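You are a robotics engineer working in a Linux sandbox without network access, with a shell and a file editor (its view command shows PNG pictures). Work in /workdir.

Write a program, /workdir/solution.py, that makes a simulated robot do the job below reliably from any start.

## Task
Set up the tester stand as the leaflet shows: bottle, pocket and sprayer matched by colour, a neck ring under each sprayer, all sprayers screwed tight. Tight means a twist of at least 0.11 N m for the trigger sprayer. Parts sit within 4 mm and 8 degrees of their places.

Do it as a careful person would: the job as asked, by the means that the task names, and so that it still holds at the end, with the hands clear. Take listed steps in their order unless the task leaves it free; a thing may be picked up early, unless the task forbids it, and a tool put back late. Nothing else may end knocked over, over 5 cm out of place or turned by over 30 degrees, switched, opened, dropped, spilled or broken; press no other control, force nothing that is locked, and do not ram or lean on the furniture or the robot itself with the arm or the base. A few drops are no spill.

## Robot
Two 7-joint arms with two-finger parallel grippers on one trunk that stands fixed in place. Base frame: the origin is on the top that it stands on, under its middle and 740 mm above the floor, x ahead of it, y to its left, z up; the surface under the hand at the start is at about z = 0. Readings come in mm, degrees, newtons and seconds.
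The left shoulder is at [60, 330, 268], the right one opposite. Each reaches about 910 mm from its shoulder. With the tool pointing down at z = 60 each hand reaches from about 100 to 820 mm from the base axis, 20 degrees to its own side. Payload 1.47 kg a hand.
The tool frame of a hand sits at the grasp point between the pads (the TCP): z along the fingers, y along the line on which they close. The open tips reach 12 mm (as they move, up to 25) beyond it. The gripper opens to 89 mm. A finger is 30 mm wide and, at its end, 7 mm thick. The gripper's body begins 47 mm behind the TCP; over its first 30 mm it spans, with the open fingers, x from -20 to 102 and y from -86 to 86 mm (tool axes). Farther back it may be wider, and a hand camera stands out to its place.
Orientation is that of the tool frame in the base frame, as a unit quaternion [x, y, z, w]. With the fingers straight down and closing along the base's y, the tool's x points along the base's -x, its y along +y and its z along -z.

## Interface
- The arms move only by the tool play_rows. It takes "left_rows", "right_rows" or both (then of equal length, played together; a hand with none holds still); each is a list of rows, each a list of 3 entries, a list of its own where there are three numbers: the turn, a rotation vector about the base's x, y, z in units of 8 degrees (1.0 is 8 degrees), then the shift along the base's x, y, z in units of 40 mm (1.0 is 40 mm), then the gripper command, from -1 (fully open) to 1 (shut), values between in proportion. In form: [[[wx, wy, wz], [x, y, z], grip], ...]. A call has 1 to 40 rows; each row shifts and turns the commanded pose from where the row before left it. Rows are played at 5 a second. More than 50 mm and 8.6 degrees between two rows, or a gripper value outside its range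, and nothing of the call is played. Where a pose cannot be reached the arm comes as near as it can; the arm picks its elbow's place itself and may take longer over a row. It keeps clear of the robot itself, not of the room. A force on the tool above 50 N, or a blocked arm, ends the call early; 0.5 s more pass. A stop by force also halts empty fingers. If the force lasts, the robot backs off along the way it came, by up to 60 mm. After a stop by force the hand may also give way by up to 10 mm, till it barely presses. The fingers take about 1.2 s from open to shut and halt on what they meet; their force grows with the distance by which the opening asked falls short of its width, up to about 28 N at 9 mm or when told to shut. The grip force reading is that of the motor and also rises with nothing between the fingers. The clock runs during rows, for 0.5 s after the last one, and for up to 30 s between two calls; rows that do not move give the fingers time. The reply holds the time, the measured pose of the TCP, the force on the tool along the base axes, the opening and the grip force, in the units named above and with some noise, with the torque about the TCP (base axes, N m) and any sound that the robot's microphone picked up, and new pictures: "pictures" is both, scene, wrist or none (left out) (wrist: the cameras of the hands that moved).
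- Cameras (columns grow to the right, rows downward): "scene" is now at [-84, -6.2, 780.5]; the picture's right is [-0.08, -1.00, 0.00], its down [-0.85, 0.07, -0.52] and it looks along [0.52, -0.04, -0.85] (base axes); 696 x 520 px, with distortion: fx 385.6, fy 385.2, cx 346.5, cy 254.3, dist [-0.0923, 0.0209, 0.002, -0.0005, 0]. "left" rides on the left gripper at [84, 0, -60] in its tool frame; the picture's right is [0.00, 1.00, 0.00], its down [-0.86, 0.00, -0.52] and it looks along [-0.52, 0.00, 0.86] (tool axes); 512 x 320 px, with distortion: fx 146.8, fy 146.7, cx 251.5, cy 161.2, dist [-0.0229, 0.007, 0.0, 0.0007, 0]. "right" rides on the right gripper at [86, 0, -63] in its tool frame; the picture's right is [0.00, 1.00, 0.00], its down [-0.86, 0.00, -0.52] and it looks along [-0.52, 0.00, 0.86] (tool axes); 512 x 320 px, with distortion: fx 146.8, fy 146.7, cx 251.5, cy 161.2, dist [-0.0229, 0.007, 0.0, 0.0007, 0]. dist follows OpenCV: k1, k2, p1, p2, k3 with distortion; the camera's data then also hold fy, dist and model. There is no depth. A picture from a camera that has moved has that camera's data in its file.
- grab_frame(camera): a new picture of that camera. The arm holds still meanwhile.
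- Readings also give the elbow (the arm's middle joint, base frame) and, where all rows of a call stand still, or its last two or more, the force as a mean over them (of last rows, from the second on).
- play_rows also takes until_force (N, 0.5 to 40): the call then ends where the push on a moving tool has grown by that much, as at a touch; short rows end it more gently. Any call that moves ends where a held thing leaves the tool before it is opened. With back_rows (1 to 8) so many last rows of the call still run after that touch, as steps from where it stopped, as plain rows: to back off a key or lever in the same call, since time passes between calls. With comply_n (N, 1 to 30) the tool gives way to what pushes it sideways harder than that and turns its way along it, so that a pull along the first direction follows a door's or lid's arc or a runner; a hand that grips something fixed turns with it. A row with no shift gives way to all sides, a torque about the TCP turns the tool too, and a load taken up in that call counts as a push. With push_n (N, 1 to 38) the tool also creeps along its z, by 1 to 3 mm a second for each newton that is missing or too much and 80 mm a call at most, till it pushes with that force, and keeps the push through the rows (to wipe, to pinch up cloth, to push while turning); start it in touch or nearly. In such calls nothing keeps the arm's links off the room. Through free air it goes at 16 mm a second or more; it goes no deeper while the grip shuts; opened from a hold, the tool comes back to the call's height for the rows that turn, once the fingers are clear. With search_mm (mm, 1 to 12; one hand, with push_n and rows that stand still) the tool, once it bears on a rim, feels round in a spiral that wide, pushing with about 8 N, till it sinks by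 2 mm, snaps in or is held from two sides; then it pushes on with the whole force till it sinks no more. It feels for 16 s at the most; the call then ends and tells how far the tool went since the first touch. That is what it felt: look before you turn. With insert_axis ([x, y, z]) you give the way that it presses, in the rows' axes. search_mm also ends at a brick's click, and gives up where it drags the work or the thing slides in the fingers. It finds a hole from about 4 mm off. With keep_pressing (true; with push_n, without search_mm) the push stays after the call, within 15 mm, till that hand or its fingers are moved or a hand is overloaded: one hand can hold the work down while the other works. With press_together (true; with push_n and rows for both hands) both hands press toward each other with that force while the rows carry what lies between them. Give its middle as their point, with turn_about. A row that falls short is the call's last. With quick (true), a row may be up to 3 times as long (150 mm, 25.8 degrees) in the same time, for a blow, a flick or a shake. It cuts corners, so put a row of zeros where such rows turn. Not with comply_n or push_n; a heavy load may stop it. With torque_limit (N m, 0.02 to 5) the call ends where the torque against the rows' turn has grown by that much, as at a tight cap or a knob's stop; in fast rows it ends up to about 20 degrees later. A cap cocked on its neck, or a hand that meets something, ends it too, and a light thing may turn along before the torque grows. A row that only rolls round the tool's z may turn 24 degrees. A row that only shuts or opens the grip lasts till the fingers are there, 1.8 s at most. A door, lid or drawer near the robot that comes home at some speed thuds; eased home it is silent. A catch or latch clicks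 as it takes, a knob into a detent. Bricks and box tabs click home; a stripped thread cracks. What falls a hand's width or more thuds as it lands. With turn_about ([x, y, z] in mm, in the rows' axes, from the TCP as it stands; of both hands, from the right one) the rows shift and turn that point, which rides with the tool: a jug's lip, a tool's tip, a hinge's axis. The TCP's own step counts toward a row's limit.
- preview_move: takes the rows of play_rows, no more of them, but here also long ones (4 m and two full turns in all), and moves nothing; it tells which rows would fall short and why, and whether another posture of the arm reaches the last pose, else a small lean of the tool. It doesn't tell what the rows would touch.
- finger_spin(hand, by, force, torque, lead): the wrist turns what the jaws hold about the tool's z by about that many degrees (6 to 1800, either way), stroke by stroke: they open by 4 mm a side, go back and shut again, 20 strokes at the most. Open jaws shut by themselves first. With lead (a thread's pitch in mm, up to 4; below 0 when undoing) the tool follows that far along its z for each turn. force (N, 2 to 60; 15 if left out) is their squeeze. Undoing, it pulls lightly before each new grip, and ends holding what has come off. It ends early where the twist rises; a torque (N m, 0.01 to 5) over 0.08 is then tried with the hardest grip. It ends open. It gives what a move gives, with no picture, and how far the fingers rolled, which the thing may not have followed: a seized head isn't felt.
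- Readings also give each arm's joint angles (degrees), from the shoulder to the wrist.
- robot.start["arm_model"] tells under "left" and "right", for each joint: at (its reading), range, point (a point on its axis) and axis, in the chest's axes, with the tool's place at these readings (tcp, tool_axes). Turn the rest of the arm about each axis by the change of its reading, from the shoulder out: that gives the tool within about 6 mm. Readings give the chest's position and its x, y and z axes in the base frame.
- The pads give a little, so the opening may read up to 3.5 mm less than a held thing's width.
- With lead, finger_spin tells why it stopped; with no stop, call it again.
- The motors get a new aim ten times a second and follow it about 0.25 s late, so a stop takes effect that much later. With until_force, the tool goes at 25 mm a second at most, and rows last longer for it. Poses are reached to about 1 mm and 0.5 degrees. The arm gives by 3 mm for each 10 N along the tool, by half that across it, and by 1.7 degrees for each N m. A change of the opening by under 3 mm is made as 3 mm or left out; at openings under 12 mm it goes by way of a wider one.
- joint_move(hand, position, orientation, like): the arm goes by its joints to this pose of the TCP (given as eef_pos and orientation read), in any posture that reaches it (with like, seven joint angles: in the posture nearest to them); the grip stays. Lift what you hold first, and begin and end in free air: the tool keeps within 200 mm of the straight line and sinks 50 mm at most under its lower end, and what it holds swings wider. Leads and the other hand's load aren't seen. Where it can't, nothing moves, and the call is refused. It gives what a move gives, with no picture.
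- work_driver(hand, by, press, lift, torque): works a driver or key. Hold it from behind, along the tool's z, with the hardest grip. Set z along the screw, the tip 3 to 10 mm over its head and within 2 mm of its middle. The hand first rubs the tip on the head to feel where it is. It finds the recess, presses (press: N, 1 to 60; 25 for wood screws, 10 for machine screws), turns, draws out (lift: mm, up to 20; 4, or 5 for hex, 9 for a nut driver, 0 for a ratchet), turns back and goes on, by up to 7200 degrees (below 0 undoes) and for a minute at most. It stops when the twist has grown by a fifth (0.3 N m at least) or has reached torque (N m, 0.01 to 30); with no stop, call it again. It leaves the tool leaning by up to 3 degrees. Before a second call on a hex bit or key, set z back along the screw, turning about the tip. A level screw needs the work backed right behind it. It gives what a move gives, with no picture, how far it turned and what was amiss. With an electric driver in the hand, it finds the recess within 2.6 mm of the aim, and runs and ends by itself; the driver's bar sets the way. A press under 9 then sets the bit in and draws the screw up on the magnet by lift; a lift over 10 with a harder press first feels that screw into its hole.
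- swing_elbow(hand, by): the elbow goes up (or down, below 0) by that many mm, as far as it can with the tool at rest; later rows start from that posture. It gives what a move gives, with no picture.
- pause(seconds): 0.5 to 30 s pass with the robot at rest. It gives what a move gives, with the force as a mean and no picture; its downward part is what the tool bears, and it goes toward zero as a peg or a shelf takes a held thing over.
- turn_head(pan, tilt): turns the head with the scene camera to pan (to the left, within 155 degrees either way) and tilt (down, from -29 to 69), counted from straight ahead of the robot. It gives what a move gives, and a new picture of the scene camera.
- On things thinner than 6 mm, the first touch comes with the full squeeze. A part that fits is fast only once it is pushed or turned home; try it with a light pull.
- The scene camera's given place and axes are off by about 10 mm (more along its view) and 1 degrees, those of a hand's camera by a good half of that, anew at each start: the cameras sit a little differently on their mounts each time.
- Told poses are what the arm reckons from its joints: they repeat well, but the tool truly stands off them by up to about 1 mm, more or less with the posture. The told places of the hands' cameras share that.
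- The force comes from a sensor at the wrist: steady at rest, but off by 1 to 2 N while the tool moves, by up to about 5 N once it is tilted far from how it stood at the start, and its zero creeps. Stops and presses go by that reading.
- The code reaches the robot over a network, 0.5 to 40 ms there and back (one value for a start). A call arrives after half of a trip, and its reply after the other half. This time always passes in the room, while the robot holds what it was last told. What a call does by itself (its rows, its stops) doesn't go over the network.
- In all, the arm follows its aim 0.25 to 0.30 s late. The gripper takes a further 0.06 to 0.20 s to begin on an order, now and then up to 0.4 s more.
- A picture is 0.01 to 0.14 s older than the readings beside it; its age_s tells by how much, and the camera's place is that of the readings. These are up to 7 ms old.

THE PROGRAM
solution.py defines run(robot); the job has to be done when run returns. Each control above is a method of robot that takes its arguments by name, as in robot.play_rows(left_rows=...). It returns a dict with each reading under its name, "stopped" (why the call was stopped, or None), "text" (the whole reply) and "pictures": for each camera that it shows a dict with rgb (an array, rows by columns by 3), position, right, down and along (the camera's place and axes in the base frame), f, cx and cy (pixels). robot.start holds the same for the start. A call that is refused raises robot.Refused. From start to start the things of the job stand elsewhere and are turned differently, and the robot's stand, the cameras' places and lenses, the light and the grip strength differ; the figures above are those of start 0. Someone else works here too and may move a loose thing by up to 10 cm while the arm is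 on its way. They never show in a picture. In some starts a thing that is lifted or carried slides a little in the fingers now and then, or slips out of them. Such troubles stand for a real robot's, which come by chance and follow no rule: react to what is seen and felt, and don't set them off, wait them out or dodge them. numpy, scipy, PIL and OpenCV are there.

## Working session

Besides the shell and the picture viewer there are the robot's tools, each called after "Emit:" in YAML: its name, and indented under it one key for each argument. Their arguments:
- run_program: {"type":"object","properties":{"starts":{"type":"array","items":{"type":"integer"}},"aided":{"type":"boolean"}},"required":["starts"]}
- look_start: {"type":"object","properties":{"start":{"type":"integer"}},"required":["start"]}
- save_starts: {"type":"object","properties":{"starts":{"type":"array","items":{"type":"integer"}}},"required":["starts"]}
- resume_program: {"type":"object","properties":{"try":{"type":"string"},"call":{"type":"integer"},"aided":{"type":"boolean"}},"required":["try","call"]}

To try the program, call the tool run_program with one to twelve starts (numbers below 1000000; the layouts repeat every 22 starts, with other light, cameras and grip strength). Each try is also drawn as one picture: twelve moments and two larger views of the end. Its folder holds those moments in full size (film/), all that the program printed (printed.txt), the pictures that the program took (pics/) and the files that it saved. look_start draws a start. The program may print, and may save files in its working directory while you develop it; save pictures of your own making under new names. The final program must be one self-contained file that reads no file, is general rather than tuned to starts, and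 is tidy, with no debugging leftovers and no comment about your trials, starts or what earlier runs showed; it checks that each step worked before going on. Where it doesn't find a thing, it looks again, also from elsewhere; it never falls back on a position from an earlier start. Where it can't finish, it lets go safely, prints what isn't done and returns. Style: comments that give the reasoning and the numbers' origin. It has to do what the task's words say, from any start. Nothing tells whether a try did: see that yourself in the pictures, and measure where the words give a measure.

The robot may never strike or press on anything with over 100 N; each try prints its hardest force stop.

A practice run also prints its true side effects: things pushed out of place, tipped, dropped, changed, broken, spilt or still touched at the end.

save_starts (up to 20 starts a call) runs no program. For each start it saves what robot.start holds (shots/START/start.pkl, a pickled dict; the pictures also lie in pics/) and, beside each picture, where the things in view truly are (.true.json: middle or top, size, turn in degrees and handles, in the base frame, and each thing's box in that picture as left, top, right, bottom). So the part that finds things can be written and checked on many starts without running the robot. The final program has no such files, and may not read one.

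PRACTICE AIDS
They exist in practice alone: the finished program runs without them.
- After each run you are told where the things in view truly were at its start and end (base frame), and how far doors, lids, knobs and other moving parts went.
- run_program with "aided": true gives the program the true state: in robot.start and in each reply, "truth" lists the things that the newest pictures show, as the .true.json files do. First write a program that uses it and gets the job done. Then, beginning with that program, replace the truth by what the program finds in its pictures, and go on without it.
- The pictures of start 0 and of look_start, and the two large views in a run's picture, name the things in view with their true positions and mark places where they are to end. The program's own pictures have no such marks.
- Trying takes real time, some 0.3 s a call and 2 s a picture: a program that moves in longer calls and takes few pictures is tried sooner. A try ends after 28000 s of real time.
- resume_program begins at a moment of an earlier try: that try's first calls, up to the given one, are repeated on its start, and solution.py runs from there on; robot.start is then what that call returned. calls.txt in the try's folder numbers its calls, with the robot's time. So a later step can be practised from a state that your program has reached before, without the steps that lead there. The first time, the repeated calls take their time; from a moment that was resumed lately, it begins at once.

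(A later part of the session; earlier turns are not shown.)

```bash
cd /workdir/dev; cat s8_hands.py
```

```text
from s7_bench import *  #DEV

# ---------------------------------------------------------------- picking up and handing over

# The tool's pose in the thing's frame, and whether the thing can be put in its place with this grasp.
Grasp = collections.namedtuple('Grasp', 'pose width cost placing')
BACK = shift(z=-80)     # from here the hand camera has the grasp point in the middle of its picture
NEAR = shift(z=-42)     # here the fingertips are just clear of the thing, whatever the grasp
Pick = collections.namedtuple('Pick', 'hand grasp opening joints back', defaults=[None, BACK])
# How far each kind goes down from where it first meets its place.
ENTRY = {'bottle': POCKET_DEPTH, 'ring': MOUTH - SHOULDER, 'sprayer': TUBE + 3, 'post': SOCKET_DEPTH,
         'sign': SIGN_DEPTH}
HOVER = 12.0
ODD = 100       # what an odd posture adds to a pick's cost


def grasps_at(tips, approach, closing, width, yaws=(0,), tilts=(0,), cost=0.0, placing=False):
    """Grasps with the fingertips at tips, turned about the thing's z, and tilted both ways about the closing line.

    Tilted, the leading corner of a finger (30 mm wide) keeps that depth and moves toward the middle.
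    """
    grasps = []
    for yaw, tilt, side in itertools.product(yaws, {*tilts, *np.negative(tilts)}, (1, -1)):
        axes, slope = np.eye(4), math.sin(math.radians(tilt))
        axes[:3, :3] = np.c_[np.cross(closing, approach) * side, closing * side, approach]
        pose = turn(Z, yaw) @ at(tips, axes) @ shift(12 * slope, 0, -15 * abs(slope)) @ turn(Y, tilt)
        grasps.append(Grasp(pose @ shift(z=-tip_depth(width)), width, cost + abs(tilt) / 15, placing))
    return grasps


@functools.cache
def grasps_of(kind):
    """Tilted grasps reach under the rack, and near an arm's foot, where its elbow cannot fold enough."""
    half_round, both_sides = range(0, 180, 15), (0, 180)
    if kind == 'bottle':        # by the neck; by the body if it has fallen over
        return (grasps_at(Z * (SHOULDER + 3), -Z, Y, 24, half_round, (0, 20, 35), placing=True)
                + grasps_at((12, 0, 70), X, Y, 63.4, both_sides, (0, 30, 45))
                + grasps_at((0, 12, 70), Y, X, 42, both_sides, (0, 30, 45)))
    if kind == 'ring':          # upright, upside down and on its side
        return (grasps_at(Z * 3, -Z, Y, 39.5, half_round, (0, 15, 28), placing=True)
                + grasps_at(Z * 3, -Z, Y, 39.5, half_round, (45, 58))
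                + grasps_at(Z * 15, Z, Y, 40.7, half_round, (0, 20, 35, 45, 58))
                + grasps_at((7, 0, 9), X, Y, 40, range(0, 360, 15), (0, 20))
                + grasps_at((-3, 0, 9), X, Z, 18, range(0, 360, 15), cost=1)
                + grasps_at((-11, 0, 9), X, Z, 18, range(0, 360, 15), cost=3))
    if kind == 'sprayer':
        # With the camera at the nozzle's end, the trigger would hide the tube.
        grasps = [grasp for grasp in grasps_at(Z * 29, -Z, Y, 26, placing=True) if grasp.pose[0, 0] > 0]
        for z, yaw, beyond in itertools.product((-30, -52, -74, -95), (0, 12, -12, 25, -25, 45, -45), (12, 7)):
            grasps += grasps_at((0, beyond, z), Y, X, 4.2, (yaw, yaw + 180), (0, 20, 40, 60),
                                abs(yaw) / 12 + abs(z + 45) / 50 + 6 / beyond)
        for side, beyond in itertools.product((1, -1), (9, 2)):     # by the head, only to draw it into the open
            grasps += grasps_at((-8.4, beyond * side, 41), Y * side, X, 76, (0,), (0, 20, 40, 60), 6 + 4 / beyond)
            grasps += grasps_at((19, beyond * side, 27), Y * side, Z, 53.5, (0,), (0, 20, 40), 7 + 4 / beyond)
        return grasps
    if kind == 'post':
        grasps = [grasp for end in (1, -1) for grasp in grasps_at(Z * 92 * end, -Z * end, Y, 16, (0, 90), placing=True)]
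        for z in (0, 35, -35, 70, -70):
            grasps += grasps_at((5, 0, z), X, Y, 16, range(0, 360, 90), (0, 25, 45), abs(z) / 40)
        return grasps
    return (grasps_at(Z * 57, -Z, X, 4.6, tilts=(0, 20, 30, 40, 55), placing=True)
            + [grasp for y in (25, -25, 48, -48) for grasp in grasps_at((0, y, 62), -Z, X, 4.6, (0,), (0, 15, 30, 45), 1)]
            + grasps_at((7, 0, 10), X, Y, 24.7, both_sides, (0, 30, 45)))


def points_down(tool, within):
    return lean(tool) > 180 - within


def off_the_table(tool, opening):
    return (carried_points(opening, None, 4.0) @ tool[2, :3]).min() + tool[2, 3] > 2.3


def untidiness(thing):
    """The rank of the way in which the thing lies; a way that is not listed ranks last."""
    ups = [unit(up) for up, _ in rests_of(thing)]
    near = [any((thing.pose @ alike)[2, :3] @ up > 0.95 for alike in ALIKE[thing.kind]) for up in ups]
    return (near + [True]).index(True)


def handiest_rest(thing, grip, opening):
    """The rank and pose of the handiest way in which the thing can be set down with this grip."""
    ups = list(enumerate(up for up, _ in rests_of(thing)))
    if thing.kind == 'ring':        # it is so flat that it falls back on its base from a slant of up to 67 degrees
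        ups[1:1] = [(0, moved(turn(Y, slant), Z)) for slant in (25, 45)]
    for rank, up in ups:
        rest = resting(thing.shape, up)
        rest = min((rest @ alike for alike in ALIKE[thing.kind]), key=lambda pose: (pose @ inverse(grip))[2, 2])
        if points_down(rest @ inverse(grip), 66) and off_the_table(rest @ inverse(grip), opening):
            return rank, rest
    return math.inf, None


def strain(joints):
    """Grows as the last joint nears its limit, the elbow folds up or straightens, or the wrist straightens."""
    return ((joints[6] / 130) ** 2 + max(joints[3] - 152, 0) / 6 + max(55 - joints[3], 0) / 15
            + max(25 - abs(joints[5]), 0) / 10)


def rights(thing, grasp):
    """Whether a bottle, ring or sign that has fallen over can be set down in a handier way with this grasp."""
    return (thing.kind in ('bottle', 'ring', 'sign')
            and handiest_rest(thing, inverse(grasp.pose), grasp.width)[0] < untidiness(thing))


class Hands:
    """Gets a thing into a hand that can put it in its place."""

    def __init__(self, bench):
        self.bench, self.robot = bench, bench.robot
        self.grasp = None       # how the thing in hand was gripped
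        self.righting = False   # whether it was gripped only to be set down the right way up
        self.tried = []         # tool poses that were tried in this step and have not got it done
        DEBUG.hands = self  #DEV

    # ------------------------------------------------------------ planning

    def times_tried(self, tool):
        return sum(apart(tool, pose) < 15 and angle_between(tool, pose) < 12 for pose in self.tried)

    def picks(self, hand, thing):
        """The grasps for which the hand has room and which its arm can reach, best first. Odd postures come last."""
        arm, space, ranked = self.robot.arms[hand], self.bench.space(hand, thing), []
        for grasp in grasps_of(thing.kind):
            tool = thing.pose @ grasp.pose
            for spare in (22, 12) if points_down(tool, 68) and off_the_table(tool, grasp.width) else ():
                opening = min(grasp.width + spare, WIDE)
                gap = space.gap(moved(tool, carried_points(opening, None, 4.0)), enough=12)
                for index, joints in enumerate([arm.posture(tool), *arm.odd_postures(tool)] if gap > 3.5 else ()):
                    if joints is not None and space.admits([joints], opening, 3):
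                        cost = grasp.cost + 15 / min(gap, 12) + 20 / spare + strain(joints) + 1.5 * self.times_tried(tool)
                        ranked.append((cost + ODD * (index > 0), Pick(hand, grasp, opening, joints)))
                if gap >= 12:
                    break
        return [pick for _, pick in sorted(ranked, key=lambda entry: entry[0])]

    def way_out(self, hand, thing, grasp, like):
        """The shifts by which the gripped thing comes free, or None: a sprayer may lie partly under the rack."""
        if lean(thing.pose) < 30:       # an upright sprayer's tube hangs in the rack
            return [Z * (TUBE + 15 if thing.kind == 'sprayer' else 10)]
        space, lifted = self.bench.space(hand, thing), raised(thing.pose @ grasp.pose, 10)
        joints, points = space.arm.posture(lifted, like), moved(inverse(grasp.pose), thing.shape.cloud(4.0)[0])
        for distance, azimuth in [(0, 0), *itertools.product((5, 12, 25, 55, 90, 140), range(0, 360, 20))]:
            aside = moved(turn(Z, azimuth), X * distance)
            corner = shift(*aside) @ lifted
            poses = leg(lifted, corner, 5) + leg(corner, raised(corner, 130), 5)
            # It may lie against something, so its first 10 mm do not count.
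            if (all(space.gap(moved(pose, points), enough=4) > 3.5 for pose in poses if apart(pose, lifted) > 10)
                    and joints is not None and space.follow(joints, poses[::3], grasp.width, 3) is not None):
                return [Z * 10, aside, Z * 130] if distance else [Z * 140]
        return None

    def with_a_way(self, hand, thing, picks):
        """Those of picks with a free way there and out again."""
        start, itself = self.robot.joints(hand), Space(self.robot.arms[hand], [thing])
        space, everything = self.bench.space(hand, thing), self.bench.space(hand)
        for pick in picks:
            tool = thing.pose @ pick.grasp.pose
            if not (itself.fits(tool, pick.opening, 1.5) and self.way_out(hand, thing, pick.grasp, pick.joints)):
                continue
            for ready in (tool @ BACK, raised(tool @ NEAR, 40)):        # the elbow may not fold enough for the first
                way = everything.route(start, ready, pick.opening, like=pick.joints)
                poses = leg(ready, tool @ NEAR) + leg(tool @ NEAR, tool)
                if way and space.follow(way.joints, poses, pick.opening, 3) is not None:
                    yield pick._replace(back=inverse(tool) @ ready)
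                    break

    def placement(self, hand, thing, grip, goals):
        """Of the poses in which the thing may end, the one that this hand and grip reach most easily. Or None."""
        arm, options = self.robot.arms[hand], []
        for goal in goals:
            tool = goal @ inverse(grip)
            above = raised(tool, ENTRY[thing.kind] + HOVER)
            joints = arm.posture(above) if points_down(tool, 70) else None
            if joints is not None:
                options.append((strain(joints), joints, leg(above, tool), goal))
        arm_parts = self.bench.parked_parts(other(hand))
        # The fingers go close by the things that carry the place.
        for _, joints, poses, goal in sorted(options, key=lambda option: option[0]):
            hosts = [host for host in self.bench.known() if np.linalg.norm((host.pose - goal)[:2, 3]) < 15]
            if self.bench.space(hand, thing, *hosts, arm_parts=arm_parts).follow(joints, poses, 50, 6) is not None:
                return goal
        return None

    def meetings(self, giver, thing, grip, opening, goals):
        """Ways for the other hand to take the thing over and place it, as (the giver's pose, the taker's pick)."""
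        bench, taker, arms = self.bench, other(giver), self.robot.arms
        alone = Space(arms[taker], [Thing('hand', hand_shape(round(opening)), inverse(grip))])
        picks = [Pick(taker, grasp, grasp.width + 24) for grasp in grasps_of(thing.kind) if grasp.placing and not grasp.cost]
        picks = [pick for pick in picks if alone.fits(pick.grasp.pose, pick.opening, 4, table=False)
                 and self.placement(taker, thing, inverse(pick.grasp.pose), goals) is not None]
        # The farther apart the two hands, the better.
        picks.sort(key=lambda pick: -round(apart(pick.grasp.pose, inverse(grip)), -1))
        space = bench.space(giver, thing)
        for place, pick in itertools.product(MEETING_PLACES, picks[:4]):
            # The two tools make a V, each leaning toward its own side, with the giver's camera uppermost.
            tools = inverse(grip), pick.grasp.pose
            half = math.acos(np.clip(tools[0][:3, 2] @ tools[1][:3, 2], -1, 1)) / 2
            wanted = [(0, -arms[hand].side * math.sin(half), -math.cos(half)) for hand in (giver, taker)]
            square = turn(Rotation.align_vectors(wanted + [Z], [tools[0][:3, 2], tools[1][:3, 2], tools[0][:3, 0]],
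                                                 (1, 1, 0.01))[0].as_rotvec(degrees=True))
            for swing in MEETING_SWINGS:
                pose = shift(*place) @ swing @ square @ shift(*-(tools[0] + tools[1])[:3, 3] / 2)
                give, take = (pose @ tool for tool in tools)
                giving, ready = arms[giver].posture(give), arms[taker].posture(take @ BACK)
                if (giving is None or ready is None or max(strain(giving), strain(ready)) > 2 or self.times_tried(give)
                        or not space.admits([giving], opening, 20, thing.put(grip))):
                    continue
                room = bench.space(taker, thing, arm_parts=[MAST, *arms[giver].parts(giving, give, opening)])
                if (room.follow(ready, leg(take @ BACK, take), pick.opening, 4) is not None
                        and arms[giver].track(giving, leg(give, give @ BACK))):
                    yield give, pick

    def choose(self, things, goals):
        """The thing and pick that lead to one of goals in the fewest steps."""
        picks = functools.cache(self.picks)

        def options(suits, tries=2):
            for thing in things:
                for hand in self.bench.hands_for(thing.middle()):
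                    suited = (pick for pick in picks(hand, thing)
                              if suits(thing, pick.grasp) and self.times_tried(thing.pose @ pick.grasp.pose) < tries)
                    for pick in itertools.islice(self.with_a_way(hand, thing, suited), 8):
                        yield thing, pick, inverse(pick.grasp.pose)

        for thing, pick, grip in options(lambda thing, grasp: grasp.placing):
            if self.placement(pick.hand, thing, grip, goals) is not None:
                return thing, pick
        for thing, pick, _ in options(rights):
            return thing, pick
        for thing, pick, grip in options(lambda thing, grasp: not grasp.placing):
            if any(self.meetings(pick.hand, thing, grip, pick.grasp.width, goals)):
                return thing, pick
        for thing, pick, _ in options(lambda thing, grasp: True, math.inf):       # to move it to a better spot
            return thing, pick
        raise HemmedIn(f'no hand can get at the {things[0].name}')

    def in_the_way(self, thing):
        """The loose neighbours without any one of which a hand could get at the thing."""
        found = []
        for neighbour in self.bench.known(thing, *self.bench.fixed):
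            if cdist(neighbour.points(), thing.points()).min() < 150:
                pose, neighbour.pose = neighbour.pose, None
                if any(any(self.with_a_way(hand, thing, self.picks(hand, thing))) for hand in HANDS):
                    found.append(neighbour)
                neighbour.pose = pose
        return found

    # ------------------------------------------------------------ doing

    def grip(self, hand, thing, grasp):
        """Goes in, the last of it by touch, and shuts the fingers."""
        robot, tool = self.robot, thing.pose @ grasp.pose
        robot.go(hand, tool @ NEAR, exact=True)
        if robot.touch(hand, tool, 5) and apart(robot.pose(hand), tool) > 3:
            robot.go(hand, tool @ NEAR)
            raise Trouble(f'the {hand} hand touched something on its way to the {thing.name}')
        opening = robot.asked[hand]
        robot.open_to(hand, max(grasp.width - 12, 0))       # 9 mm short of the width gives the full force
        DEBUG.log('  gripped', thing.name, robot.opening(hand), robot.force(hand), (inverse(robot.pose(hand)) @ tool)[:3, 3])  #DEV
        # The pads give by up to 3.5 mm.
        if not max(grasp.width - 5, 0.5) < robot.opening(hand) < grasp.width + 4:
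            robot.open_to(hand, opening)
            robot.go(hand, tool @ NEAR)
            raise Trouble(f'the {hand} hand did not get hold of the {thing.name}')
        # Shutting, the pads draw the thing to the middle between them and turn it square to them.
        missed = inverse(robot.pose(hand)) @ tool
        self.grasp = grasp
        self.bench.grips[hand] = thing, twist(np.r_[missed[:3, 3], rotvec(missed)] * (1, 0, 1, 0, 1, 0)) @ inverse(grasp.pose)

    def take(self, things, goals):
        """Grips one of things and tells with which hand. It looks again on arrival, as things get moved."""
        bench, robot = self.bench, self.robot
        for _ in range(5):
            if all(thing.pose is None for thing in things):
                bench.seek(things[0])
            bench.seek_all()
            thing, (hand, grasp, opening, like, back) = self.choose([thing for thing in things if thing.pose is not None], goals)
            DEBUG.tag = 'pick'; DEBUG.log('pick', thing.name, hand, (thing.pose @ grasp.pose)[:3, 3], f'tilt {180 - lean(thing.pose @ grasp.pose):.0f}', opening, grasp.cost, like.round())  #DEV
            planned = thing.pose
            self.tried.append(planned @ grasp.pose)
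            robot.open_to(hand, opening)
            bench.travel(hand, planned @ grasp.pose @ back, like)
            views = [robot.view(hand)]
            if not bench.refresh(views, thing):
                self.tried.pop()
                bench.find(views, around(planned[:3, 3], 300))
            elif offset(thing, planned, thing.pose) < 10 and bench.space(hand, thing).fits(thing.pose @ grasp.pose, opening, 2):
                self.righting = rights(thing, grasp)
                self.grip(hand, thing, grasp)
                return hand
        raise Trouble(f'the {thing.name} was never where it had been seen')

    def pick_up(self, things, goals):
        """Lifts one of things by touch, and puts it back if it catches on something. Tells with which hand."""
        hand = self.take(things, goals)
        robot, thing, way = self.robot, self.bench.grips[hand][0], []
        for step in self.way_out(hand, thing, self.grasp, robot.joints(hand)) or [Z * 140]:
            DEBUG.log('  way out', step) if not step[2] else 0  #DEV
            way.append(robot.pose(hand))
            if robot.touch(hand, shift(*step) @ way[-1], 8):
                if robot.holds(hand):
                    for pose in reversed(way):
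                        robot.touch(hand, pose, 5)
                    self.let_go(hand)
                raise Trouble(f'the {thing.name} did not come free')
        return hand

    def let_go(self, hand):
        self.bench.known()
        del self.bench.grips[hand]
        self.robot.open_to(hand, min(self.robot.opening(hand) + 20, WIDE))
        with contextlib.suppress(Balked):       # the other arm may be in the way of the last of it
            self.robot.go(hand, self.robot.pose(hand) @ shift(z=-60))

    def hand_over(self, giver, goals):
        """Tells whether there was a way."""
        bench, robot, taker = self.bench, self.robot, other(giver)
        thing, grip = bench.grips[giver]
        bench.park(taker)
        space = bench.space(giver)
        for give, pick in self.meetings(giver, thing, grip, robot.opening(giver), goals):
            if bench.route(giver, give, space):
                break
        else:
            return False
        DEBUG.tag = 'over'; DEBUG.log('hand over', thing.name, give[:3, 3])  #DEV
        self.tried.append(give)
        robot.open_to(taker, pick.opening)
        bench.travel(giver, give)
        for _ in range(3):
            ready = robot.pose(giver) @ bench.grips[giver][1] @ pick.grasp.pose @ BACK
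            bench.travel(taker, ready)
            bench.measure(giver, [robot.view(taker)], ACROSS_HAND)
            if apart(thing.pose @ pick.grasp.pose @ BACK, ready) < 10:
                break
        self.grip(taker, thing, pick.grasp)
        self.let_go(giver)
        bench.park(giver)
        return True

    def set_down(self, hand):
        """Puts the held thing on a free spot that both hands reach with ease, or an upright sprayer in the rack."""
        bench, robot = self.bench, self.robot
        thing, grip = bench.grips[hand]
        space, rest = bench.space(hand), handiest_rest(thing, grip, robot.opening(hand))[1]
        if rest is None:
            hover = TUBE + HOVER
            poses = sorted((hole for hole in bench.rack_holes() if space.gap(moved(hole, [Z * 30])) > 25),
                           key=lambda hole: -apart(hole, thing.pose))
        else:
            hover, spots = 25, sorted(itertools.product(range(140, 580, 40), range(-520, 560, 40)),
                                      key=lambda spot: math.dist(spot, (260, 0)))
            poses = (shift(*spot) @ turn(Z, yaw) @ rest for spot in spots for yaw in range(0, 360, 45))
            poses = (pose for pose in poses if space.gap(thing.put(pose).points(), enough=50) > 45)
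        for tool in (pose @ inverse(grip) for pose in poses):
            joints = None if self.times_tried(tool) else space.arm.posture(tool)
            if joints is not None and strain(joints) < 2 and bench.route(hand, raised(tool, hover), space):
                DEBUG.log('set down', thing.name, (tool @ grip)[:3, 3], f'lean {lean(tool @ grip):.0f}')  #DEV
                self.tried.append(tool)
                bench.travel(hand, raised(tool, hover))
                robot.touch(hand, raised(tool, -1), 3)
                if apart(robot.pose(hand), tool) > 15:
                    raise Trouble(f'the {thing.name} met something on its way down')
                self.let_go(hand)
                if thing.kind == 'ring':        # it rocks or rolls to rest, so it is looked for anew
                    bench.forget(thing)
                return
        raise Trouble(f'there is no free spot for the {thing.name}')

    def fetch(self, things, goals):
        """Gives the hand that holds one of things, and the pose among goals in which it can put it."""
        bench = self.bench
        for _ in range(7):
            try:
                hand = next(iter(bench.grips), None) or self.pick_up(things, goals)
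            except HemmedIn:
                neighbours = [each for thing in things if thing.pose is not None for each in self.in_the_way(thing)]
                if not neighbours:
                    raise
                hand = self.pick_up(neighbours, [])
            wanted = bench.grips[hand][0] in things
            goal = self.placement(hand, *bench.grips[hand], goals) if wanted and self.grasp.placing else None
            if goal is not None:
                return hand, goal
            if not wanted or self.grasp.placing or self.righting or not self.hand_over(hand, goals):
                self.set_down(hand)
        raise Trouble(f'no hand gets the {things[0].name} to its place')

    def recover(self):
        """After trouble: notes what has left the fingers, frees what is not carried and gets the hands some room."""
        bench, robot = self.bench, self.robot
        robot.call('pause', seconds=2)      # for what fell to come to rest
        bench.known()
        for hand in HANDS:
            if hand in bench.grips:
                robot.open_to(hand, robot.asked[hand])      # a stop halts the fingers; empty ones now shut
            if hand in bench.grips and not robot.holds(hand):
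                DEBUG.log('  dropped', robot.pose(hand)[:3, 3], [(t['centre'], t['tilt']) for t in DEBUG.truth if bench.grips[hand][0].kind in t['name']])  #DEV
                bench.forget(bench.grips.pop(hand)[0])
            elif hand not in bench.grips and robot.holds(hand):
                robot.open_to(hand, min(robot.opening(hand) + 16, WIDE))
        if len(bench.grips) == 2:       # the giver's grasp is the older one
            self.let_go(next(iter(bench.grips)))
        for hand in HANDS:
            if not bench.space(hand, arm_parts=[MAST]).fits(robot.pose(hand), robot.opening(hand), 10, bench.load(hand)):
                bench.back_off(hand)


# Hand-overs are made low and in front of the stand if there is room, so that little can fall far.
MEETING_PLACES = [(x, y, z) for z in (230, 320, 410) for x in (260, 350, 440) for y in (0, -110, 110)]
MEETING_SWINGS = [turn(Z, yaw) @ turn(Y, -pitch) @ turn(X, roll)
                  for pitch in (0, 30, -30, 60) for yaw, roll in ((0, 0), (0, 20), (0, -20), (25, 0), (-25, 0))]
```

```bash
cd /workdir/dev; cat s9_job.py; python build.py
```

```text
from s8_hands import *  #DEV

# ---------------------------------------------------------------- the job

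THREADED = MOUTH - 4    # the height of a sprayer's collar on its bottle where the thread takes
# From there the seal is met after 1050 degrees; its twist grows to about 0.18 N m at the stop, at 1080.
SEAL, TIGHT_AT, PITCH = 1050.0, 1076.0, 3.0
TIGHT = 0.155           # N m: the 0.11 asked for, the thread's own friction and the sensor's noise
CLEAR_OF_HEAD = 42.0    # an opening that passes a sprayer's head and does not reach its neighbours
SEATED = (1.5, 1.5, 0.3, 0.5, 0.5, 2)       # how far a thing that is in place may be from where it is thought
ATTEMPTS = 8

Step = collections.namedtuple('Step', 'words things host seat')


class Job:
    def __init__(self, controls):
        controls = DEBUG.wrap(controls)  #DEV
        self.robot = Robot(controls)
        self.bench = Bench(self.robot)
        self.hands = Hands(self.bench)
        self.screwed = {}       # how far each sprayer on a bottle has been turned, till it is tight
        self.failures, self.undone = collections.Counter(), collections.Counter()
        DEBUG.job = self; DEBUG.restore(self)  #DEV

    # ------------------------------------------------------------ putting a thing in its place

    def line_up(self, hand, host, seat):
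        """Brings the held thing over its seat on host; gives the tool's pose for the seat itself.

        Both are measured in the same pictures, so that most of the cameras' errors drop out.
        """
        bench, robot = self.bench, self.robot
        thing, seen = bench.grips[hand][0], host.put(host.pose)
        height = ENTRY[thing.kind] + HOVER
        for attempt in range(3):
            bench.travel(hand, raised(seen.pose @ seat, height) @ inverse(bench.grips[hand][1]))
            # The end of a long thing is far off after a small swing, and what has slid has swung too.
            views, seen.pose = bench.inspect(hand, attempt > 0 or thing.kind not in ('bottle', 'ring')), host.pose
            fit(views, [seen], bench.known(host), SEATED)
            quality, length = match(views, seen, bench.known(host))
            if quality < GONE / 2 and length > 50:      # the sign hides most of the post
                if host is not bench.stand:
                    bench.forget(host)
                raise Trouble(f'the {host.name} is not to be seen under the {thing.name}')
            miss = offset(thing, thing.pose, raised(seen.pose @ seat, height))
            DEBUG.log('  line up', host.name, seen.middle() - host.middle(), quality, 'miss', miss, DEBUG.off(robot, seen))  #DEV
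            if miss < 4:
                break
        return seen.pose @ seat @ inverse(bench.grips[hand][1])

    def lower(self, hand, tool, force=5):
        """Goes down till it touches, at most 4 mm past tool; tells how far short of tool it ended."""
        robot = self.robot
        robot.touch(hand, raised(tool, -4), force)
        DEBUG.log('  lowered', (robot.pose(hand) - tool)[:3, 3], robot.force(hand))  #DEV
        if not robot.holds(hand):
            raise Trouble(f'the {hand} hand has lost its load')
        return (robot.pose(hand) - tool)[2, 3]

    def has_caught(self, hand, sprayer):
        """Whether the held sprayer has taken the thread: then a lift of less than a pocket's depth takes the bottle along."""
        bench, robot, lift = self.bench, self.robot, 24
        bottle, landed, qualities = bench.bottles[sprayer.colour], robot.pose(hand), []
        robot.touch(hand, raised(landed, lift), 8)
        view = robot.view(hand)
        others = [thing for thing in bench.known(bottle) if thing.kind != 'ring']
        for height in (0, lift):
            seen = bottle.put(raised(bottle.pose, height))
            fit([view], [seen], others, SEATED)
            qualities.append(match([view], seen, others)[0])
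        DEBUG.log('  caught?', np.array(qualities))  #DEV
        self.lower(hand, landed)
        return qualities[1] > qualities[0]

    def feel_in(self, hand, tool, rim, enough):
        """Lowers the held thing over a rim, that high over its seat, till it is less than enough short of tool.

        Where it lands on the rim, the torque at the wrist tells on which side. A ring, collar or socket is
        then moved toward that side, a bottle or post away from it. It is lifted for that, as it would
        drag a loose bottle or post along.
        """
        robot, (thing, grip) = self.robot, self.bench.grips[hand]
        step = {'bottle': -1.6, 'post': -1.0}.get(thing.kind, 1.0)
        # The arm's give makes some 10 N of 5.5 mm. So much under its edge would swing a bottle in the fingers.
        press = 3.5 if thing.kind == 'bottle' else 5.5
        drift = np.zeros(3)
        for attempt in itertools.count():
            robot.go(hand, raised(tool, rim + 4), exact=True)
            free = robot.wrench(hand)
            rim = self.lower(hand, tool)
            # A sprayer that has slid in the fingers takes the thread sooner than reckoned.
            if rim < enough or (attempt and thing.kind == 'sprayer' and self.has_caught(hand, thing)):
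                return
            if attempt == (3 if thing.kind == 'post' else 10):      # pressing swings the post in the fingers
                robot.go(hand, raised(tool, ENTRY[thing.kind] + HOVER))
                raise Trouble(f'the {thing.name} does not go in')
            landed = robot.pose(hand)
            robot.play(hand, leg(landed, raised(landed, -press)), rest=0)
            force, torque = robot.wrench(hand) - free
            pressed = robot.pose(hand)
            axis = (pressed @ grip - pressed)[:3, 3]
            if thing.kind != 'sprayer':
                axis[2] = moved(pressed @ grip, thing.shape.corners)[:, 2].min() - pressed[2, 3]
            side = ((axis[2] * force + 1000 * np.cross(Z, torque)) / max(force[2], 1) - axis) * (1, 1, 0)
            # A pocket's bevels twist a bottle that is askew toward the way in which it fits.
            couple = torque[2] - np.cross(axis + side, force)[2] / 1000
            yaw = 2.5 * np.sign(couple) if thing.kind in ('bottle', 'post') and abs(couple) > 0.05 else 0
            DEBUG.log('  pressed', (pressed - tool)[:3, 3], force, torque, 'side', side, couple, yaw)  #DEV
            if force[2] > 2:
                # A third of the last step is kept: that speeds a long way and shortens a step back.
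                middle, drift = shift(*(landed @ grip)[:3, 3]), (unit(side) * step + drift / 3) * (yaw == 0)
                tool = shift(*drift) @ middle @ turn(Z, yaw) @ inverse(middle) @ tool
                robot.go(hand, raised(landed, 2))
            else:       # it has slipped over the rim, and goes on from there
                rim -= press + 4

    def put(self, things, host, seat):
        """Puts one of things on its seat, which is given in the host's frame."""
        bench, robot, kind = self.bench, self.robot, things[0].kind
        goals = [host.pose @ seat @ alike for alike in ALIKE[kind]]
        for thing in things:        # what slipped out over its place may have fallen right into it
            if kind != 'sprayer' and not bench.grips and thing not in bench.given_up:
                bench.seek(thing)
                if any(apart(thing.pose, goal) < 3.5 and angle_between(thing.pose, goal) < 10 for goal in goals):
                    return bench.fixed.add(thing)
        hand, goal = self.hands.fetch(things, goals)
        thing = bench.grips[hand][0]
        bench.bound_for[thing] = goal
        DEBUG.tag = 'place'  #DEV
        tool = self.line_up(hand, host, inverse(host.pose) @ goal)
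        if kind == 'sprayer':       # first the tube goes into the mouth, then the collar over the neck
            robot.go(hand, raised(tool, ENTRY[kind] + 6), exact=True)
            if self.lower(hand, raised(tool, 20), 3) > 0:
                robot.go(hand, raised(tool, ENTRY[kind] + HOVER))
                raise Trouble("the tube missed the bottle's mouth")
            self.feel_in(hand, tool, MOUTH - THREADED + 1, 2.2)
            held = robot.pose(hand) @ bench.grips[hand][1]
            bench.grips[hand] = thing, inverse(robot.pose(hand)) @ raised(held, (goal - held)[2, 3])
            self.screwed[thing] = 0.0
        else:
            # A thing that has slid in the fingers is seated that much sooner.
            self.feel_in(hand, tool, ENTRY[kind] + 2, 10)
            if kind == 'post':      # beside its socket it goes as deep, and would fall over
                bench.inspect(hand, True)
                if offset(thing, thing.pose, goal) > 12:
                    robot.touch(hand, raised(robot.pose(hand), ENTRY[kind] + HOVER), 8)
                    raise Trouble('the post went down beside its socket')
            self.hands.let_go(hand)
            self.check(hand, thing, goal)

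    def check(self, hand, thing, goal):
        """Looks whether the thing is at goal, and if so counts it as placed."""
        bench = self.bench
        DEBUG.tag = 'check'  #DEV
        view, thing.pose = self.robot.view(hand), goal
        fit([view], [thing], bench.known(thing), SEATED)
        quality = match([view], thing, bench.known(thing))[0]
        DEBUG.log('placed', thing.name, thing.middle() - thing.put(goal).middle(), rotvec(thing.pose @ inverse(goal)), quality, DEBUG.off(self.robot, thing), 't', self.robot.reading['time'])  #DEV
        if quality < GONE:
            bench.forget(thing)
            raise Trouble(f'the {thing.name} is not in its place')
        bench.fixed.add(thing)

    # ------------------------------------------------------------ screwing

    def swivel(self, hand, sprayer, angle, **options):
        """Turns the gripped sprayer clockwise about its own axis; tells why it was stopped, if it was."""
        robot, axis = self.robot, shift(*sprayer.pose[:3, 3])
        start, count = robot.pose(hand), math.ceil(abs(angle) / 8)
        poses = [axis @ turn(Z, -angle * (k + 1) / count) @ inverse(axis) @ start for k in range(count)]
        stopped = robot.play(hand, poses, **options)
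        turned = angle / 2 + wrap(heading(start) - heading(robot.pose(hand)) - angle / 2)
        rise = PITCH * (max(self.screwed[sprayer], 0) - max(self.screwed[sprayer] + turned, 0)) / 360
        sprayer.pose = axis @ shift(z=rise) @ turn(Z, -turned) @ inverse(axis) @ sprayer.pose
        self.screwed[sprayer] += turned
        return stopped

    def regrip(self, hand, sprayer, sense):
        """Lets go of the head and takes it again half a turn back; it is oblong, so less will not do."""
        robot, shut = self.robot, self.robot.asked[hand]
        tool = sprayer.pose @ grasps_of('sprayer')[0].pose
        tool = max((tool @ half for half in HALF_TURNS), key=lambda pose: -pose[:3, 0] @ robot.pose(hand)[:3, 0])
        robot.open_to(hand, CLEAR_OF_HEAD)
        clear = raised(robot.pose(hand), 34)
        robot.play(hand, leg(robot.pose(hand), clear) + [clear @ turn(Z, -20 * k * sense) for k in range(1, 10)], rest=0)
        robot.go(hand, raised(tool, 34))
        robot.go(hand, tool, exact=True)
        robot.open_to(hand, shut)
        if not robot.holds(hand):
            raise Trouble(f'the {hand} hand did not get hold of the {sprayer.name} again')

    def wind(self, hand, sprayer, up_to, **options):
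        """Turns the sprayer till its count is up_to or it is stopped, in strokes as long as the wrist allows."""
        robot, sense = self.robot, np.sign(up_to - self.screwed[sprayer])
        for _ in range(12):
            tool, left = robot.pose(hand), abs(up_to - self.screwed[sprayer])
            room = max(angle for angle in range(0, 260, 20) if robot.arms[hand].track(
                robot.joints(hand), [tool @ turn(Z, part * sense) for part in range(20, angle + 1, 20)]))
            last = left + 50 <= room        # the last stroke leaves room for tightening
            stroke = left if last else min(room, left - 20)
            stopped = stroke > 0 and self.swivel(hand, sprayer, stroke * sense, **options)
            DEBUG.log('  stroke', self.screwed[sprayer], (robot.pose(hand) - sprayer.pose)[:3, 3], robot.force(hand), robot.torque(hand)[2], robot.joints(hand)[6], robot.opening(hand), (stopped or '')[:60])  #DEV
            if last or stopped:
                return
            self.regrip(hand, sprayer, sense)
        raise Trouble(f'the {hand} wrist has no room to turn the {sprayer.name}')

    def tighten(self, hand, sprayer, zero):
        """A stop by torque backs off again, so the end is felt for in small steps; tells whether it came."""
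        robot, end = self.robot, self.screwed[sprayer] + 45
        while self.screwed[sprayer] < end:
            felt = robot.torque(hand)[2] - zero
            if felt > TIGHT - 0.04:
                felt = robot.wrench(hand)[1, 2] - zero
            DEBUG.log('  tighten', self.screwed[sprayer], felt, heading(sprayer.pose))  #DEV
            if felt > TIGHT:
                return True
            if self.swivel(hand, sprayer, 7 if felt < 0.06 else 2.5):
                raise Trouble(f'the {sprayer.name} is stuck')
        return False

    def screw(self, sprayer):
        """Screws the sprayer tight. If that comes at the wrong count, it is cocked or askew, and is undone again."""
        bench, robot = self.bench, self.robot
        hand = next(iter(bench.grips), None) or self.hands.take([sprayer], [self.bench.bound_for[sprayer]])
        bench.known()
        del bench.grips[hand]       # from here on the bottle carries it
        zero = robot.wrench(hand)[1, 2]
        DEBUG.log('  engaged', sprayer.pose[:3, 3], heading(sprayer.pose), zero)  #DEV
        if self.screwed[sprayer] < SEAL:
            self.wind(hand, sprayer, SEAL, push_n=4, torque_limit=0.15)
        tight = self.tighten(hand, sprayer, zero)
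        if not tight:       # the thread may have taken late
            self.wind(hand, sprayer, self.screwed[sprayer] + 400, push_n=4, torque_limit=0.1)
            tight = self.tighten(hand, sprayer, zero)
        # A nozzle that is askew for the third time is left so.
        tolerance = 8 if self.undone[sprayer] < 2 else 180
        if not tight or abs(self.screwed[sprayer] - TIGHT_AT) > tolerance:
            self.undone[sprayer] += 1
            self.screwed[sprayer] = min(self.screwed[sprayer], TIGHT_AT)
            self.wind(hand, sprayer, -60, push_n=1)
            del self.screwed[sprayer]
            raise Trouble(f'the {sprayer.name} did not get tight with its nozzle to the front')
        robot.open_to(hand, CLEAR_OF_HEAD)
        robot.go(hand, raised(robot.pose(hand), 60))
        self.check(hand, sprayer, sprayer.pose)
        del self.screwed[sprayer]

    # ------------------------------------------------------------ the whole

    def steps(self):
        """What the leaflet still asks for, stage by stage."""
        bench, stages = self.bench, [[], [], [], [], []]
        loose = [ring for ring in bench.rings if ring not in bench.fixed]
        for colour, bottle in bench.bottles.items():
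            sprayer, place = bench.sprayers[colour], bench.stand.pose @ shift(*SEATS[colour])
            if bottle not in bench.fixed:
                stages[0].append(Step(f'the {bottle.name} in its pocket', [bottle], bench.stand, shift(*SEATS[colour])))
            if all(ring in loose or apart(ring.pose, raised(place, SHOULDER)) > 20 for ring in bench.rings):
                rings = sorted(loose, key=lambda ring: 0 if ring.pose is None else apart(ring.pose, place))
                stages[1].insert(0, Step(f'a ring on the {bottle.name}', rings, bottle, shift(z=SHOULDER)))
            if sprayer not in bench.fixed:
                # The thread takes wherever it is begun, so the nozzle is set to end up at the front.
                place = bottle.pose if bottle in bench.fixed else place
                seat = inverse(place) @ at(moved(place, Z * THREADED), bench.stand.pose) @ turn(Z, TIGHT_AT)
                stages[2].append(Step(f'the {sprayer.name} tight on its bottle', [sprayer], bottle, seat))
        if bench.post not in bench.fixed:
            stages[3].append(Step('the post in its socket', [bench.post], bench.stand, shift(z=SOCKET_FLOOR + POST_LENGTH / 2)))
        else:       # of the poses in which it looks the same, the one that is square with the stand
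            bench.post.pose = min((bench.post.pose @ alike for alike in ALIKE['post']),
                                  key=lambda pose: angle_between(pose, bench.stand.pose))
        if bench.sign not in bench.fixed:
            stages[4].append(Step('the sign on the post', [bench.sign], bench.post, shift(z=POST_LENGTH / 2 - SIGN_DEPTH)))
        return [stage for stage in stages if stage]

    def work(self):
        bench, hands = self.bench, self.hands
        bench.survey()
        while stages := self.steps():
            # What is in hand is finished first. Else a step that fails waits for the others of its stage,
            # whose things may be in its way.
            begun = [held for held, _ in bench.grips.values()] + list(self.screwed)
            step = min(stages[0], key=lambda step: (not set(begun) & set(step.things), self.failures[step.words] // 3))
            try:
                if not self.screwed:
                    self.put(step.things, step.host, step.seat)
                if self.screwed:
                    self.screw(step.things[0])
                hands.tried.clear()
                bench.bound_for.clear()
            except Trouble as trouble:
                DEBUG.log('TROUBLE', step.words, '-', trouble, 't', self.robot.reading['time'])  #DEV
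                DEBUG.tag = 'trouble'; self.robot.view('scene')  #DEV
                self.failures[step.words] += 1
                if self.failures[step.words] == ATTEMPTS:
                    raise
                with contextlib.suppress(Trouble):
                    hands.recover()
                    # What keeps failing in this grip is put down, to be looked at and gripped anew.
                    if bench.grips and self.failures[step.words] % 2 == 0:
                        hands.set_down(next(iter(bench.grips)))

    def finish(self):
        """Puts down what is still held and takes the hands clear."""
        with contextlib.suppress(Trouble):
            self.hands.recover()
        for hand in [*self.bench.grips] * 3:
            with contextlib.suppress(Trouble):
                if hand in self.bench.grips:
                    self.hands.set_down(hand)
        for hand in HANDS:
            with contextlib.suppress(Trouble):
                if hand in self.bench.grips:        # no spot was found: straight down till it rests
                    self.robot.touch(hand, at(self.robot.pose(hand)[:3, 3] * (1, 1, 0), self.robot.pose(hand)), 3)
                    self.hands.let_go(hand)
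                self.bench.park(hand)


def run(robot):
    job = Job(robot)
    try:
        job.work()
    except DEBUG.Enough: pass  #DEV
    except Trouble as trouble:
        left = [step.words for stage in job.steps() for step in stage] if job.bench.stand.pose is not None else ['all']
        print(f'Stopped: {trouble}. Not done: {"; ".join(left)}.')
    finally:
        job.finish()
2163 lines
```

Emit:
run_program:
  starts: [33,38,25,22]
  aided: true

```text
start 33: the program ran to its end; ended at 1894 s after 1113 calls; force stops 0; side effects: none; picture: runs/036_start33/film.png
truly, at the start (base frame, mm): spray bottle middle [209.0, 53.0, 80.0], turned -132.0 degrees; neck ring middle [184.0, -300.0, 9.0], turned 159.0 degrees; spray bottle middle [252.0, 314.0, 80.0], turned -92.0 degrees; neck ring middle [208.0, -397.0, 9.0], turned -81.0 degrees; spray bottle middle [314.0, 91.0, 80.0], turned -62.0 degrees; neck ring middle [228.0, -473.0, 9.0], turned 104.0 degrees; spray bottle middle [160.0, 219.0, 80.0], turned -118.0 degrees; neck ring middle [86.0, -455.0, 9.0], turned 6.0 degrees; square post middle [104.0, -116.0, 8.0], turned -92.0 degrees; tester sign middle [80.0, 159.0, 45.0], turned 74.0 degrees; trigger sprayer middle [322.0, -430.0, 96.0], turned -90.0 degrees; trigger sprayer middle [415.0, -279.0, 15.0], turned -53.0 degrees; trigger sprayer middle [409.0, -554.0, 18.0], turned -153.0 degrees; trigger sprayer middle [435.0, -364.0, 18.0], turned -124.0 degrees; leaflet middle [482.0, 358.0, 133.0], turned -95.0 degrees
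truly, at the end (base frame, mm): spray bottle middle [358.0, -42.0, 118.0], turned -93.0 degrees; neck ring middle [358.0, -43.0, 173.0], turned 139.0 degrees; spray bottle middle [358.0, -158.0, 118.0], turned -93.0 degrees; neck ring middle [358.0, -158.0, 173.0], turned 41.0 degrees; spray bottle middle [242.0, -42.0, 88.0], turned -93.0 degrees; neck ring middle [242.0, -44.0, 143.0], turned -96.0 degrees; spray bottle middle [242.0, -158.0, 88.0], turned -93.0 degrees; neck ring middle [241.0, -158.0, 143.0], turned 135.0 degrees; square post middle [300.0, -100.0, 133.0], turned -90.0 degrees; tester sign middle [300.0, -99.0, 283.0], turned 89.0 degrees; trigger sprayer middle [350.0, -42.0, 158.0], turned -90.0 degrees; trigger sprayer middle [350.0, -159.0, 158.0], turned -88.0 degrees; trigger sprayer middle [234.0, -43.0, 128.0], turned -88.0 degrees; trigger sprayer middle [234.0, -160.0, 128.0], turned -82.0 degrees

start 38: the program ran to its end; ended at 1872 s after 1080 calls; force stops 0; side effects: none; picture: runs/036_start38/film.png
truly, at the start (base frame, mm): spray bottle middle [352.0, 191.0, 80.0], turned -171.0 degrees; neck ring middle [334.0, -124.0, 9.0], turned 127.0 degrees; spray bottle middle [495.0, 407.0, 80.0], turned -1.0 degrees; neck ring middle [320.0, -236.0, 9.0], turned -75.0 degrees; spray bottle middle [466.0, 319.0, 80.0], turned -130.0 degrees; neck ring middle [118.0, -236.0, 9.0], turned 11.0 degrees; spray bottle middle [239.0, 337.0, 80.0], turned -1.0 degrees; neck ring middle [304.0, -402.0, 9.0], turned -10.0 degrees; square post middle [249.0, 150.0, 8.0], turned -103.0 degrees; tester sign middle [454.0, 470.0, 45.0], turned -179.0 degrees; trigger sprayer middle [422.0, -280.0, 96.0], turned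 -90.0 degrees; trigger sprayer middle [422.0, -160.0, 96.0], turned -90.0 degrees; trigger sprayer middle [409.0, -358.0, 18.0], turned -135.0 degrees; trigger sprayer middle [422.0, -220.0, 96.0], turned -90.0 degrees
truly, at the end (base frame, mm): spray bottle middle [458.0, 108.0, 118.0], turned -93.0 degrees; neck ring middle [459.0, 109.0, 173.0], turned 31.0 degrees; spray bottle middle [458.0, -8.0, 118.0], turned -93.0 degrees; neck ring middle [458.0, -9.0, 173.0], turned -147.0 degrees; spray bottle middle [342.0, 108.0, 88.0], turned -93.0 degrees; neck ring middle [342.0, 107.0, 143.0], turned 14.0 degrees; spray bottle middle [342.0, -8.0, 88.0], turned -93.0 degrees; neck ring middle [341.0, -8.0, 143.0], turned 51.0 degrees; square post middle [400.0, 50.0, 133.0], turned -90.0 degrees; tester sign middle [400.0, 50.0, 283.0], turned 90.0 degrees; trigger sprayer middle [450.0, 108.0, 158.0], turned -90.0 degrees; trigger sprayer middle [450.0, -8.0, 158.0], turned -89.0 degrees; trigger sprayer middle [334.0, 107.0, 128.0], turned -87.0 degrees; trigger sprayer middle [334.0, -9.0, 128.0], turned -87.0 degrees

start 25: the program ran to its end; ended at 1856 s after 1059 calls; force stops 0; side effects: none; picture: runs/036_start25/film.png
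truly, at the start (base frame, mm): spray bottle middle [302.0, 161.0, 80.0], turned 113.0 degrees; neck ring middle [338.0, -193.0, 9.0], turned -120.0 degrees; spray bottle middle [415.0, 324.0, 80.0], turned 88.0 degrees; neck ring middle [247.0, -269.0, 9.0], turned 94.0 degrees; spray bottle middle [443.0, 159.0, 80.0], turned 76.0 degrees; neck ring middle [170.0, -417.0, 9.0], turned -95.0 degrees; spray bottle middle [286.0, 277.0, 80.0], turned -68.0 degrees; neck ring middle [268.0, -458.0, 9.0], turned -64.0 degrees; square post middle [229.0, -108.0, 8.0], turned -81.0 degrees; tester sign middle [196.0, 289.0, 45.0], turned 66.0 degrees; trigger sprayer middle [422.0, -380.0, 96.0], turned -90.0 degrees; trigger sprayer middle [422.0, -260.0, 96.0], turned -90.0 degrees; trigger sprayer middle [405.0, -477.0, 18.0], turned -130.0 degrees; trigger sprayer middle [422.0, -320.0, 96.0], turned -90.0 degrees; leaflet middle [677.0, 302.0, 133.0], turned -90.0 degrees
truly, at the end (base frame, mm): spray bottle middle [458.0, 8.0, 118.0], turned 87.0 degrees; neck ring middle [458.0, 7.0, 173.0], turned -132.0 degrees; spray bottle middle [458.0, -108.0, 118.0], turned 87.0 degrees; neck ring middle [458.0, -108.0, 173.0], turned 74.0 degrees; spray bottle middle [342.0, 8.0, 88.0], turned 88.0 degrees; neck ring middle [343.0, 7.0, 143.0], turned -6.0 degrees; spray bottle middle [342.0, -108.0, 88.0], turned -93.0 degrees; neck ring middle [342.0, -107.0, 143.0], turned 50.0 degrees; square post middle [400.0, -50.0, 133.0], turned -90.0 degrees; tester sign middle [400.0, -51.0, 283.0], turned 90.0 degrees; trigger sprayer middle [450.0, 8.0, 158.0], turned -87.0 degrees; trigger sprayer middle [450.0, -108.0, 158.0], turned -89.0 degrees; trigger sprayer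 middle [334.0, 8.0, 128.0], turned -88.0 degrees; trigger sprayer middle [334.0, -108.0, 128.0], turned -89.0 degrees

start 22: the program ran to its end; ended at 1577 s after 865 calls; force stops 0; side effects: none; picture: runs/036_start22/film.png
truly, at the start (base frame, mm): spray bottle middle [362.0, 150.0, 80.0], turned 9.0 degrees; neck ring middle [199.0, -247.0, 9.0], turned -180.0 degrees; spray bottle middle [381.0, 350.0, 80.0], turned -119.0 degrees; neck ring middle [317.0, -308.0, 9.0], turned -59.0 degrees; spray bottle middle [448.0, 240.0, 80.0], turned -176.0 degrees; neck ring middle [277.0, -376.0, 9.0], turned -93.0 degrees; spray bottle middle [228.0, 248.0, 80.0], turned -109.0 degrees; neck ring middle [337.0, -449.0, 9.0], turned 16.0 degrees; square post middle [258.0, -16.0, 8.0], turned -104.0 degrees; tester sign middle [505.0, 360.0, 45.0], turned -123.0 degrees; trigger sprayer middle [531.0, -331.0, 18.0], turned -164.0 degrees; trigger sprayer middle [412.0, -192.0, 17.0], turned 88.0 degrees; trigger sprayer middle [422.0, -440.0, 96.0], turned -90.0 degrees; trigger sprayer middle [422.0, -320.0, 96.0], turned -90.0 degrees
truly, at the end (base frame, mm): spray bottle middle [458.0, 8.0, 118.0], turned 87.0 degrees; neck ring middle [458.0, -109.0, 173.0], turned 172.0 degrees; spray bottle middle [458.0, -108.0, 118.0], turned -93.0 degrees; neck ring middle [458.0, 7.0, 173.0], turned -98.0 degrees; spray bottle middle [342.0, 8.0, 88.0], turned 87.0 degrees; neck ring middle [342.0, 7.0, 143.0], turned 10.0 degrees; spray bottle middle [342.0, -108.0, 88.0], turned -93.0 degrees; neck ring middle [341.0, -108.0, 143.0], turned 169.0 degrees; square post middle [400.0, -50.0, 133.0], turned 90.0 degrees; tester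 sign middle [400.0, -50.0, 283.0], turned 90.0 degrees; trigger sprayer middle [450.0, 7.0, 158.0], turned -85.0 degrees; trigger sprayer middle [450.0, -109.0, 158.0], turned -88.0 degrees; trigger sprayer middle [334.0, 8.0, 128.0], turned -88.0 degrees; trigger sprayer middle [334.0, -108.0, 128.0], turned -90.0 degrees
```

```bash
cd /workdir/dev; cat sm.sh; ./sm.sh 036 2>&1 | cut -c1-190 | tail -70
```

```text
#!/bin/bash
# sm.sh RUN-prefix : short summary of the unusual events
for d in /workdir/runs/$1*; do echo "== $(basename $d) $(grep -c ' placed ' $d/log.txt) placed, pressed $(grep -c ' pressed ' $d/log.txt), twist $(grep -B1 ' placed .* sprayer' $d/log.txt | grep tighten | awk '{printf "%.0f/%.2f ", $(NF-2), $(NF-1)}') $(tail -1 $d/log.txt | cut -c1-12)"
grep -E 'TROUBLE|dropped|balked|no way|back off|set down' $d/log.txt | sed -e 's/  */ /g; s/\[ /[/g; s/ \]/]/g' | cut -c1-${W:-200} | head -${2:-12}
awk '/ stand \[/{f=1} f && / find /' $d/log.txt | sed -e 's/  */ /g; s/\[ /[/g; s/ \]/]/g' | cut -c1-170 | head -${3:-4}
done
== 036_start22 14 placed, pressed 2, twist 1076/0.17 1074/0.16 1074/0.16 1071/0.16  [ 73 1995s] 
== 036_start25 14 placed, pressed 11, twist 1076/0.17 1076/0.17 1076/0.18 1074/0.16  [ 87 2366s] 
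[32 497s] balked, by rows right [504.6 -32.3 368.9]
[32 502s] balked, by rows right [524.9 -27.5 332.1]
[48 931s] set down red sprayer [153. 88.4 16.3] lean 92
[69 2070s] TROUBLE the post in its socket - the post did not come free t 1601.20
[70 2074s] dropped [228.5 -100.1 86.3] [([229.0, -108.0, 8.0], 90)]
[73 2094s] find post [230.1 -108.2 8.] lean 90 [0.89 0.74 0.89 0.45 0.44 0.37 0.22 0.34 0.26 0.2 0.32] off [1.1 -0.2 -0.]
== 036_start33 14 placed, pressed 18, twist 1069/0.16 1073/0.17 1074/0.16 1076/0.17  [ 83 2567s] 
[28 490s] TROUBLE a ring on the blue bottle - the right hand did not get hold of the ring t 347.60
[30 503s] find ring [246.8 -316.1 9.] lean 0 [0.76 0.] off [-0.2 -0.1 -0.]
== 036_start38 14 placed, pressed 18, twist 1074/0.16 1074/0.16 1076/0.17 1076/0.18  [ 84 2527s] 
[50 1059s] set down red sprayer [206.8 -55. 16.3] lean 92
[82 2496s] no way right [129.7 -724.6 425.7]
[82 2496s] back off right [-45. -33.4 42.] 4.58
```

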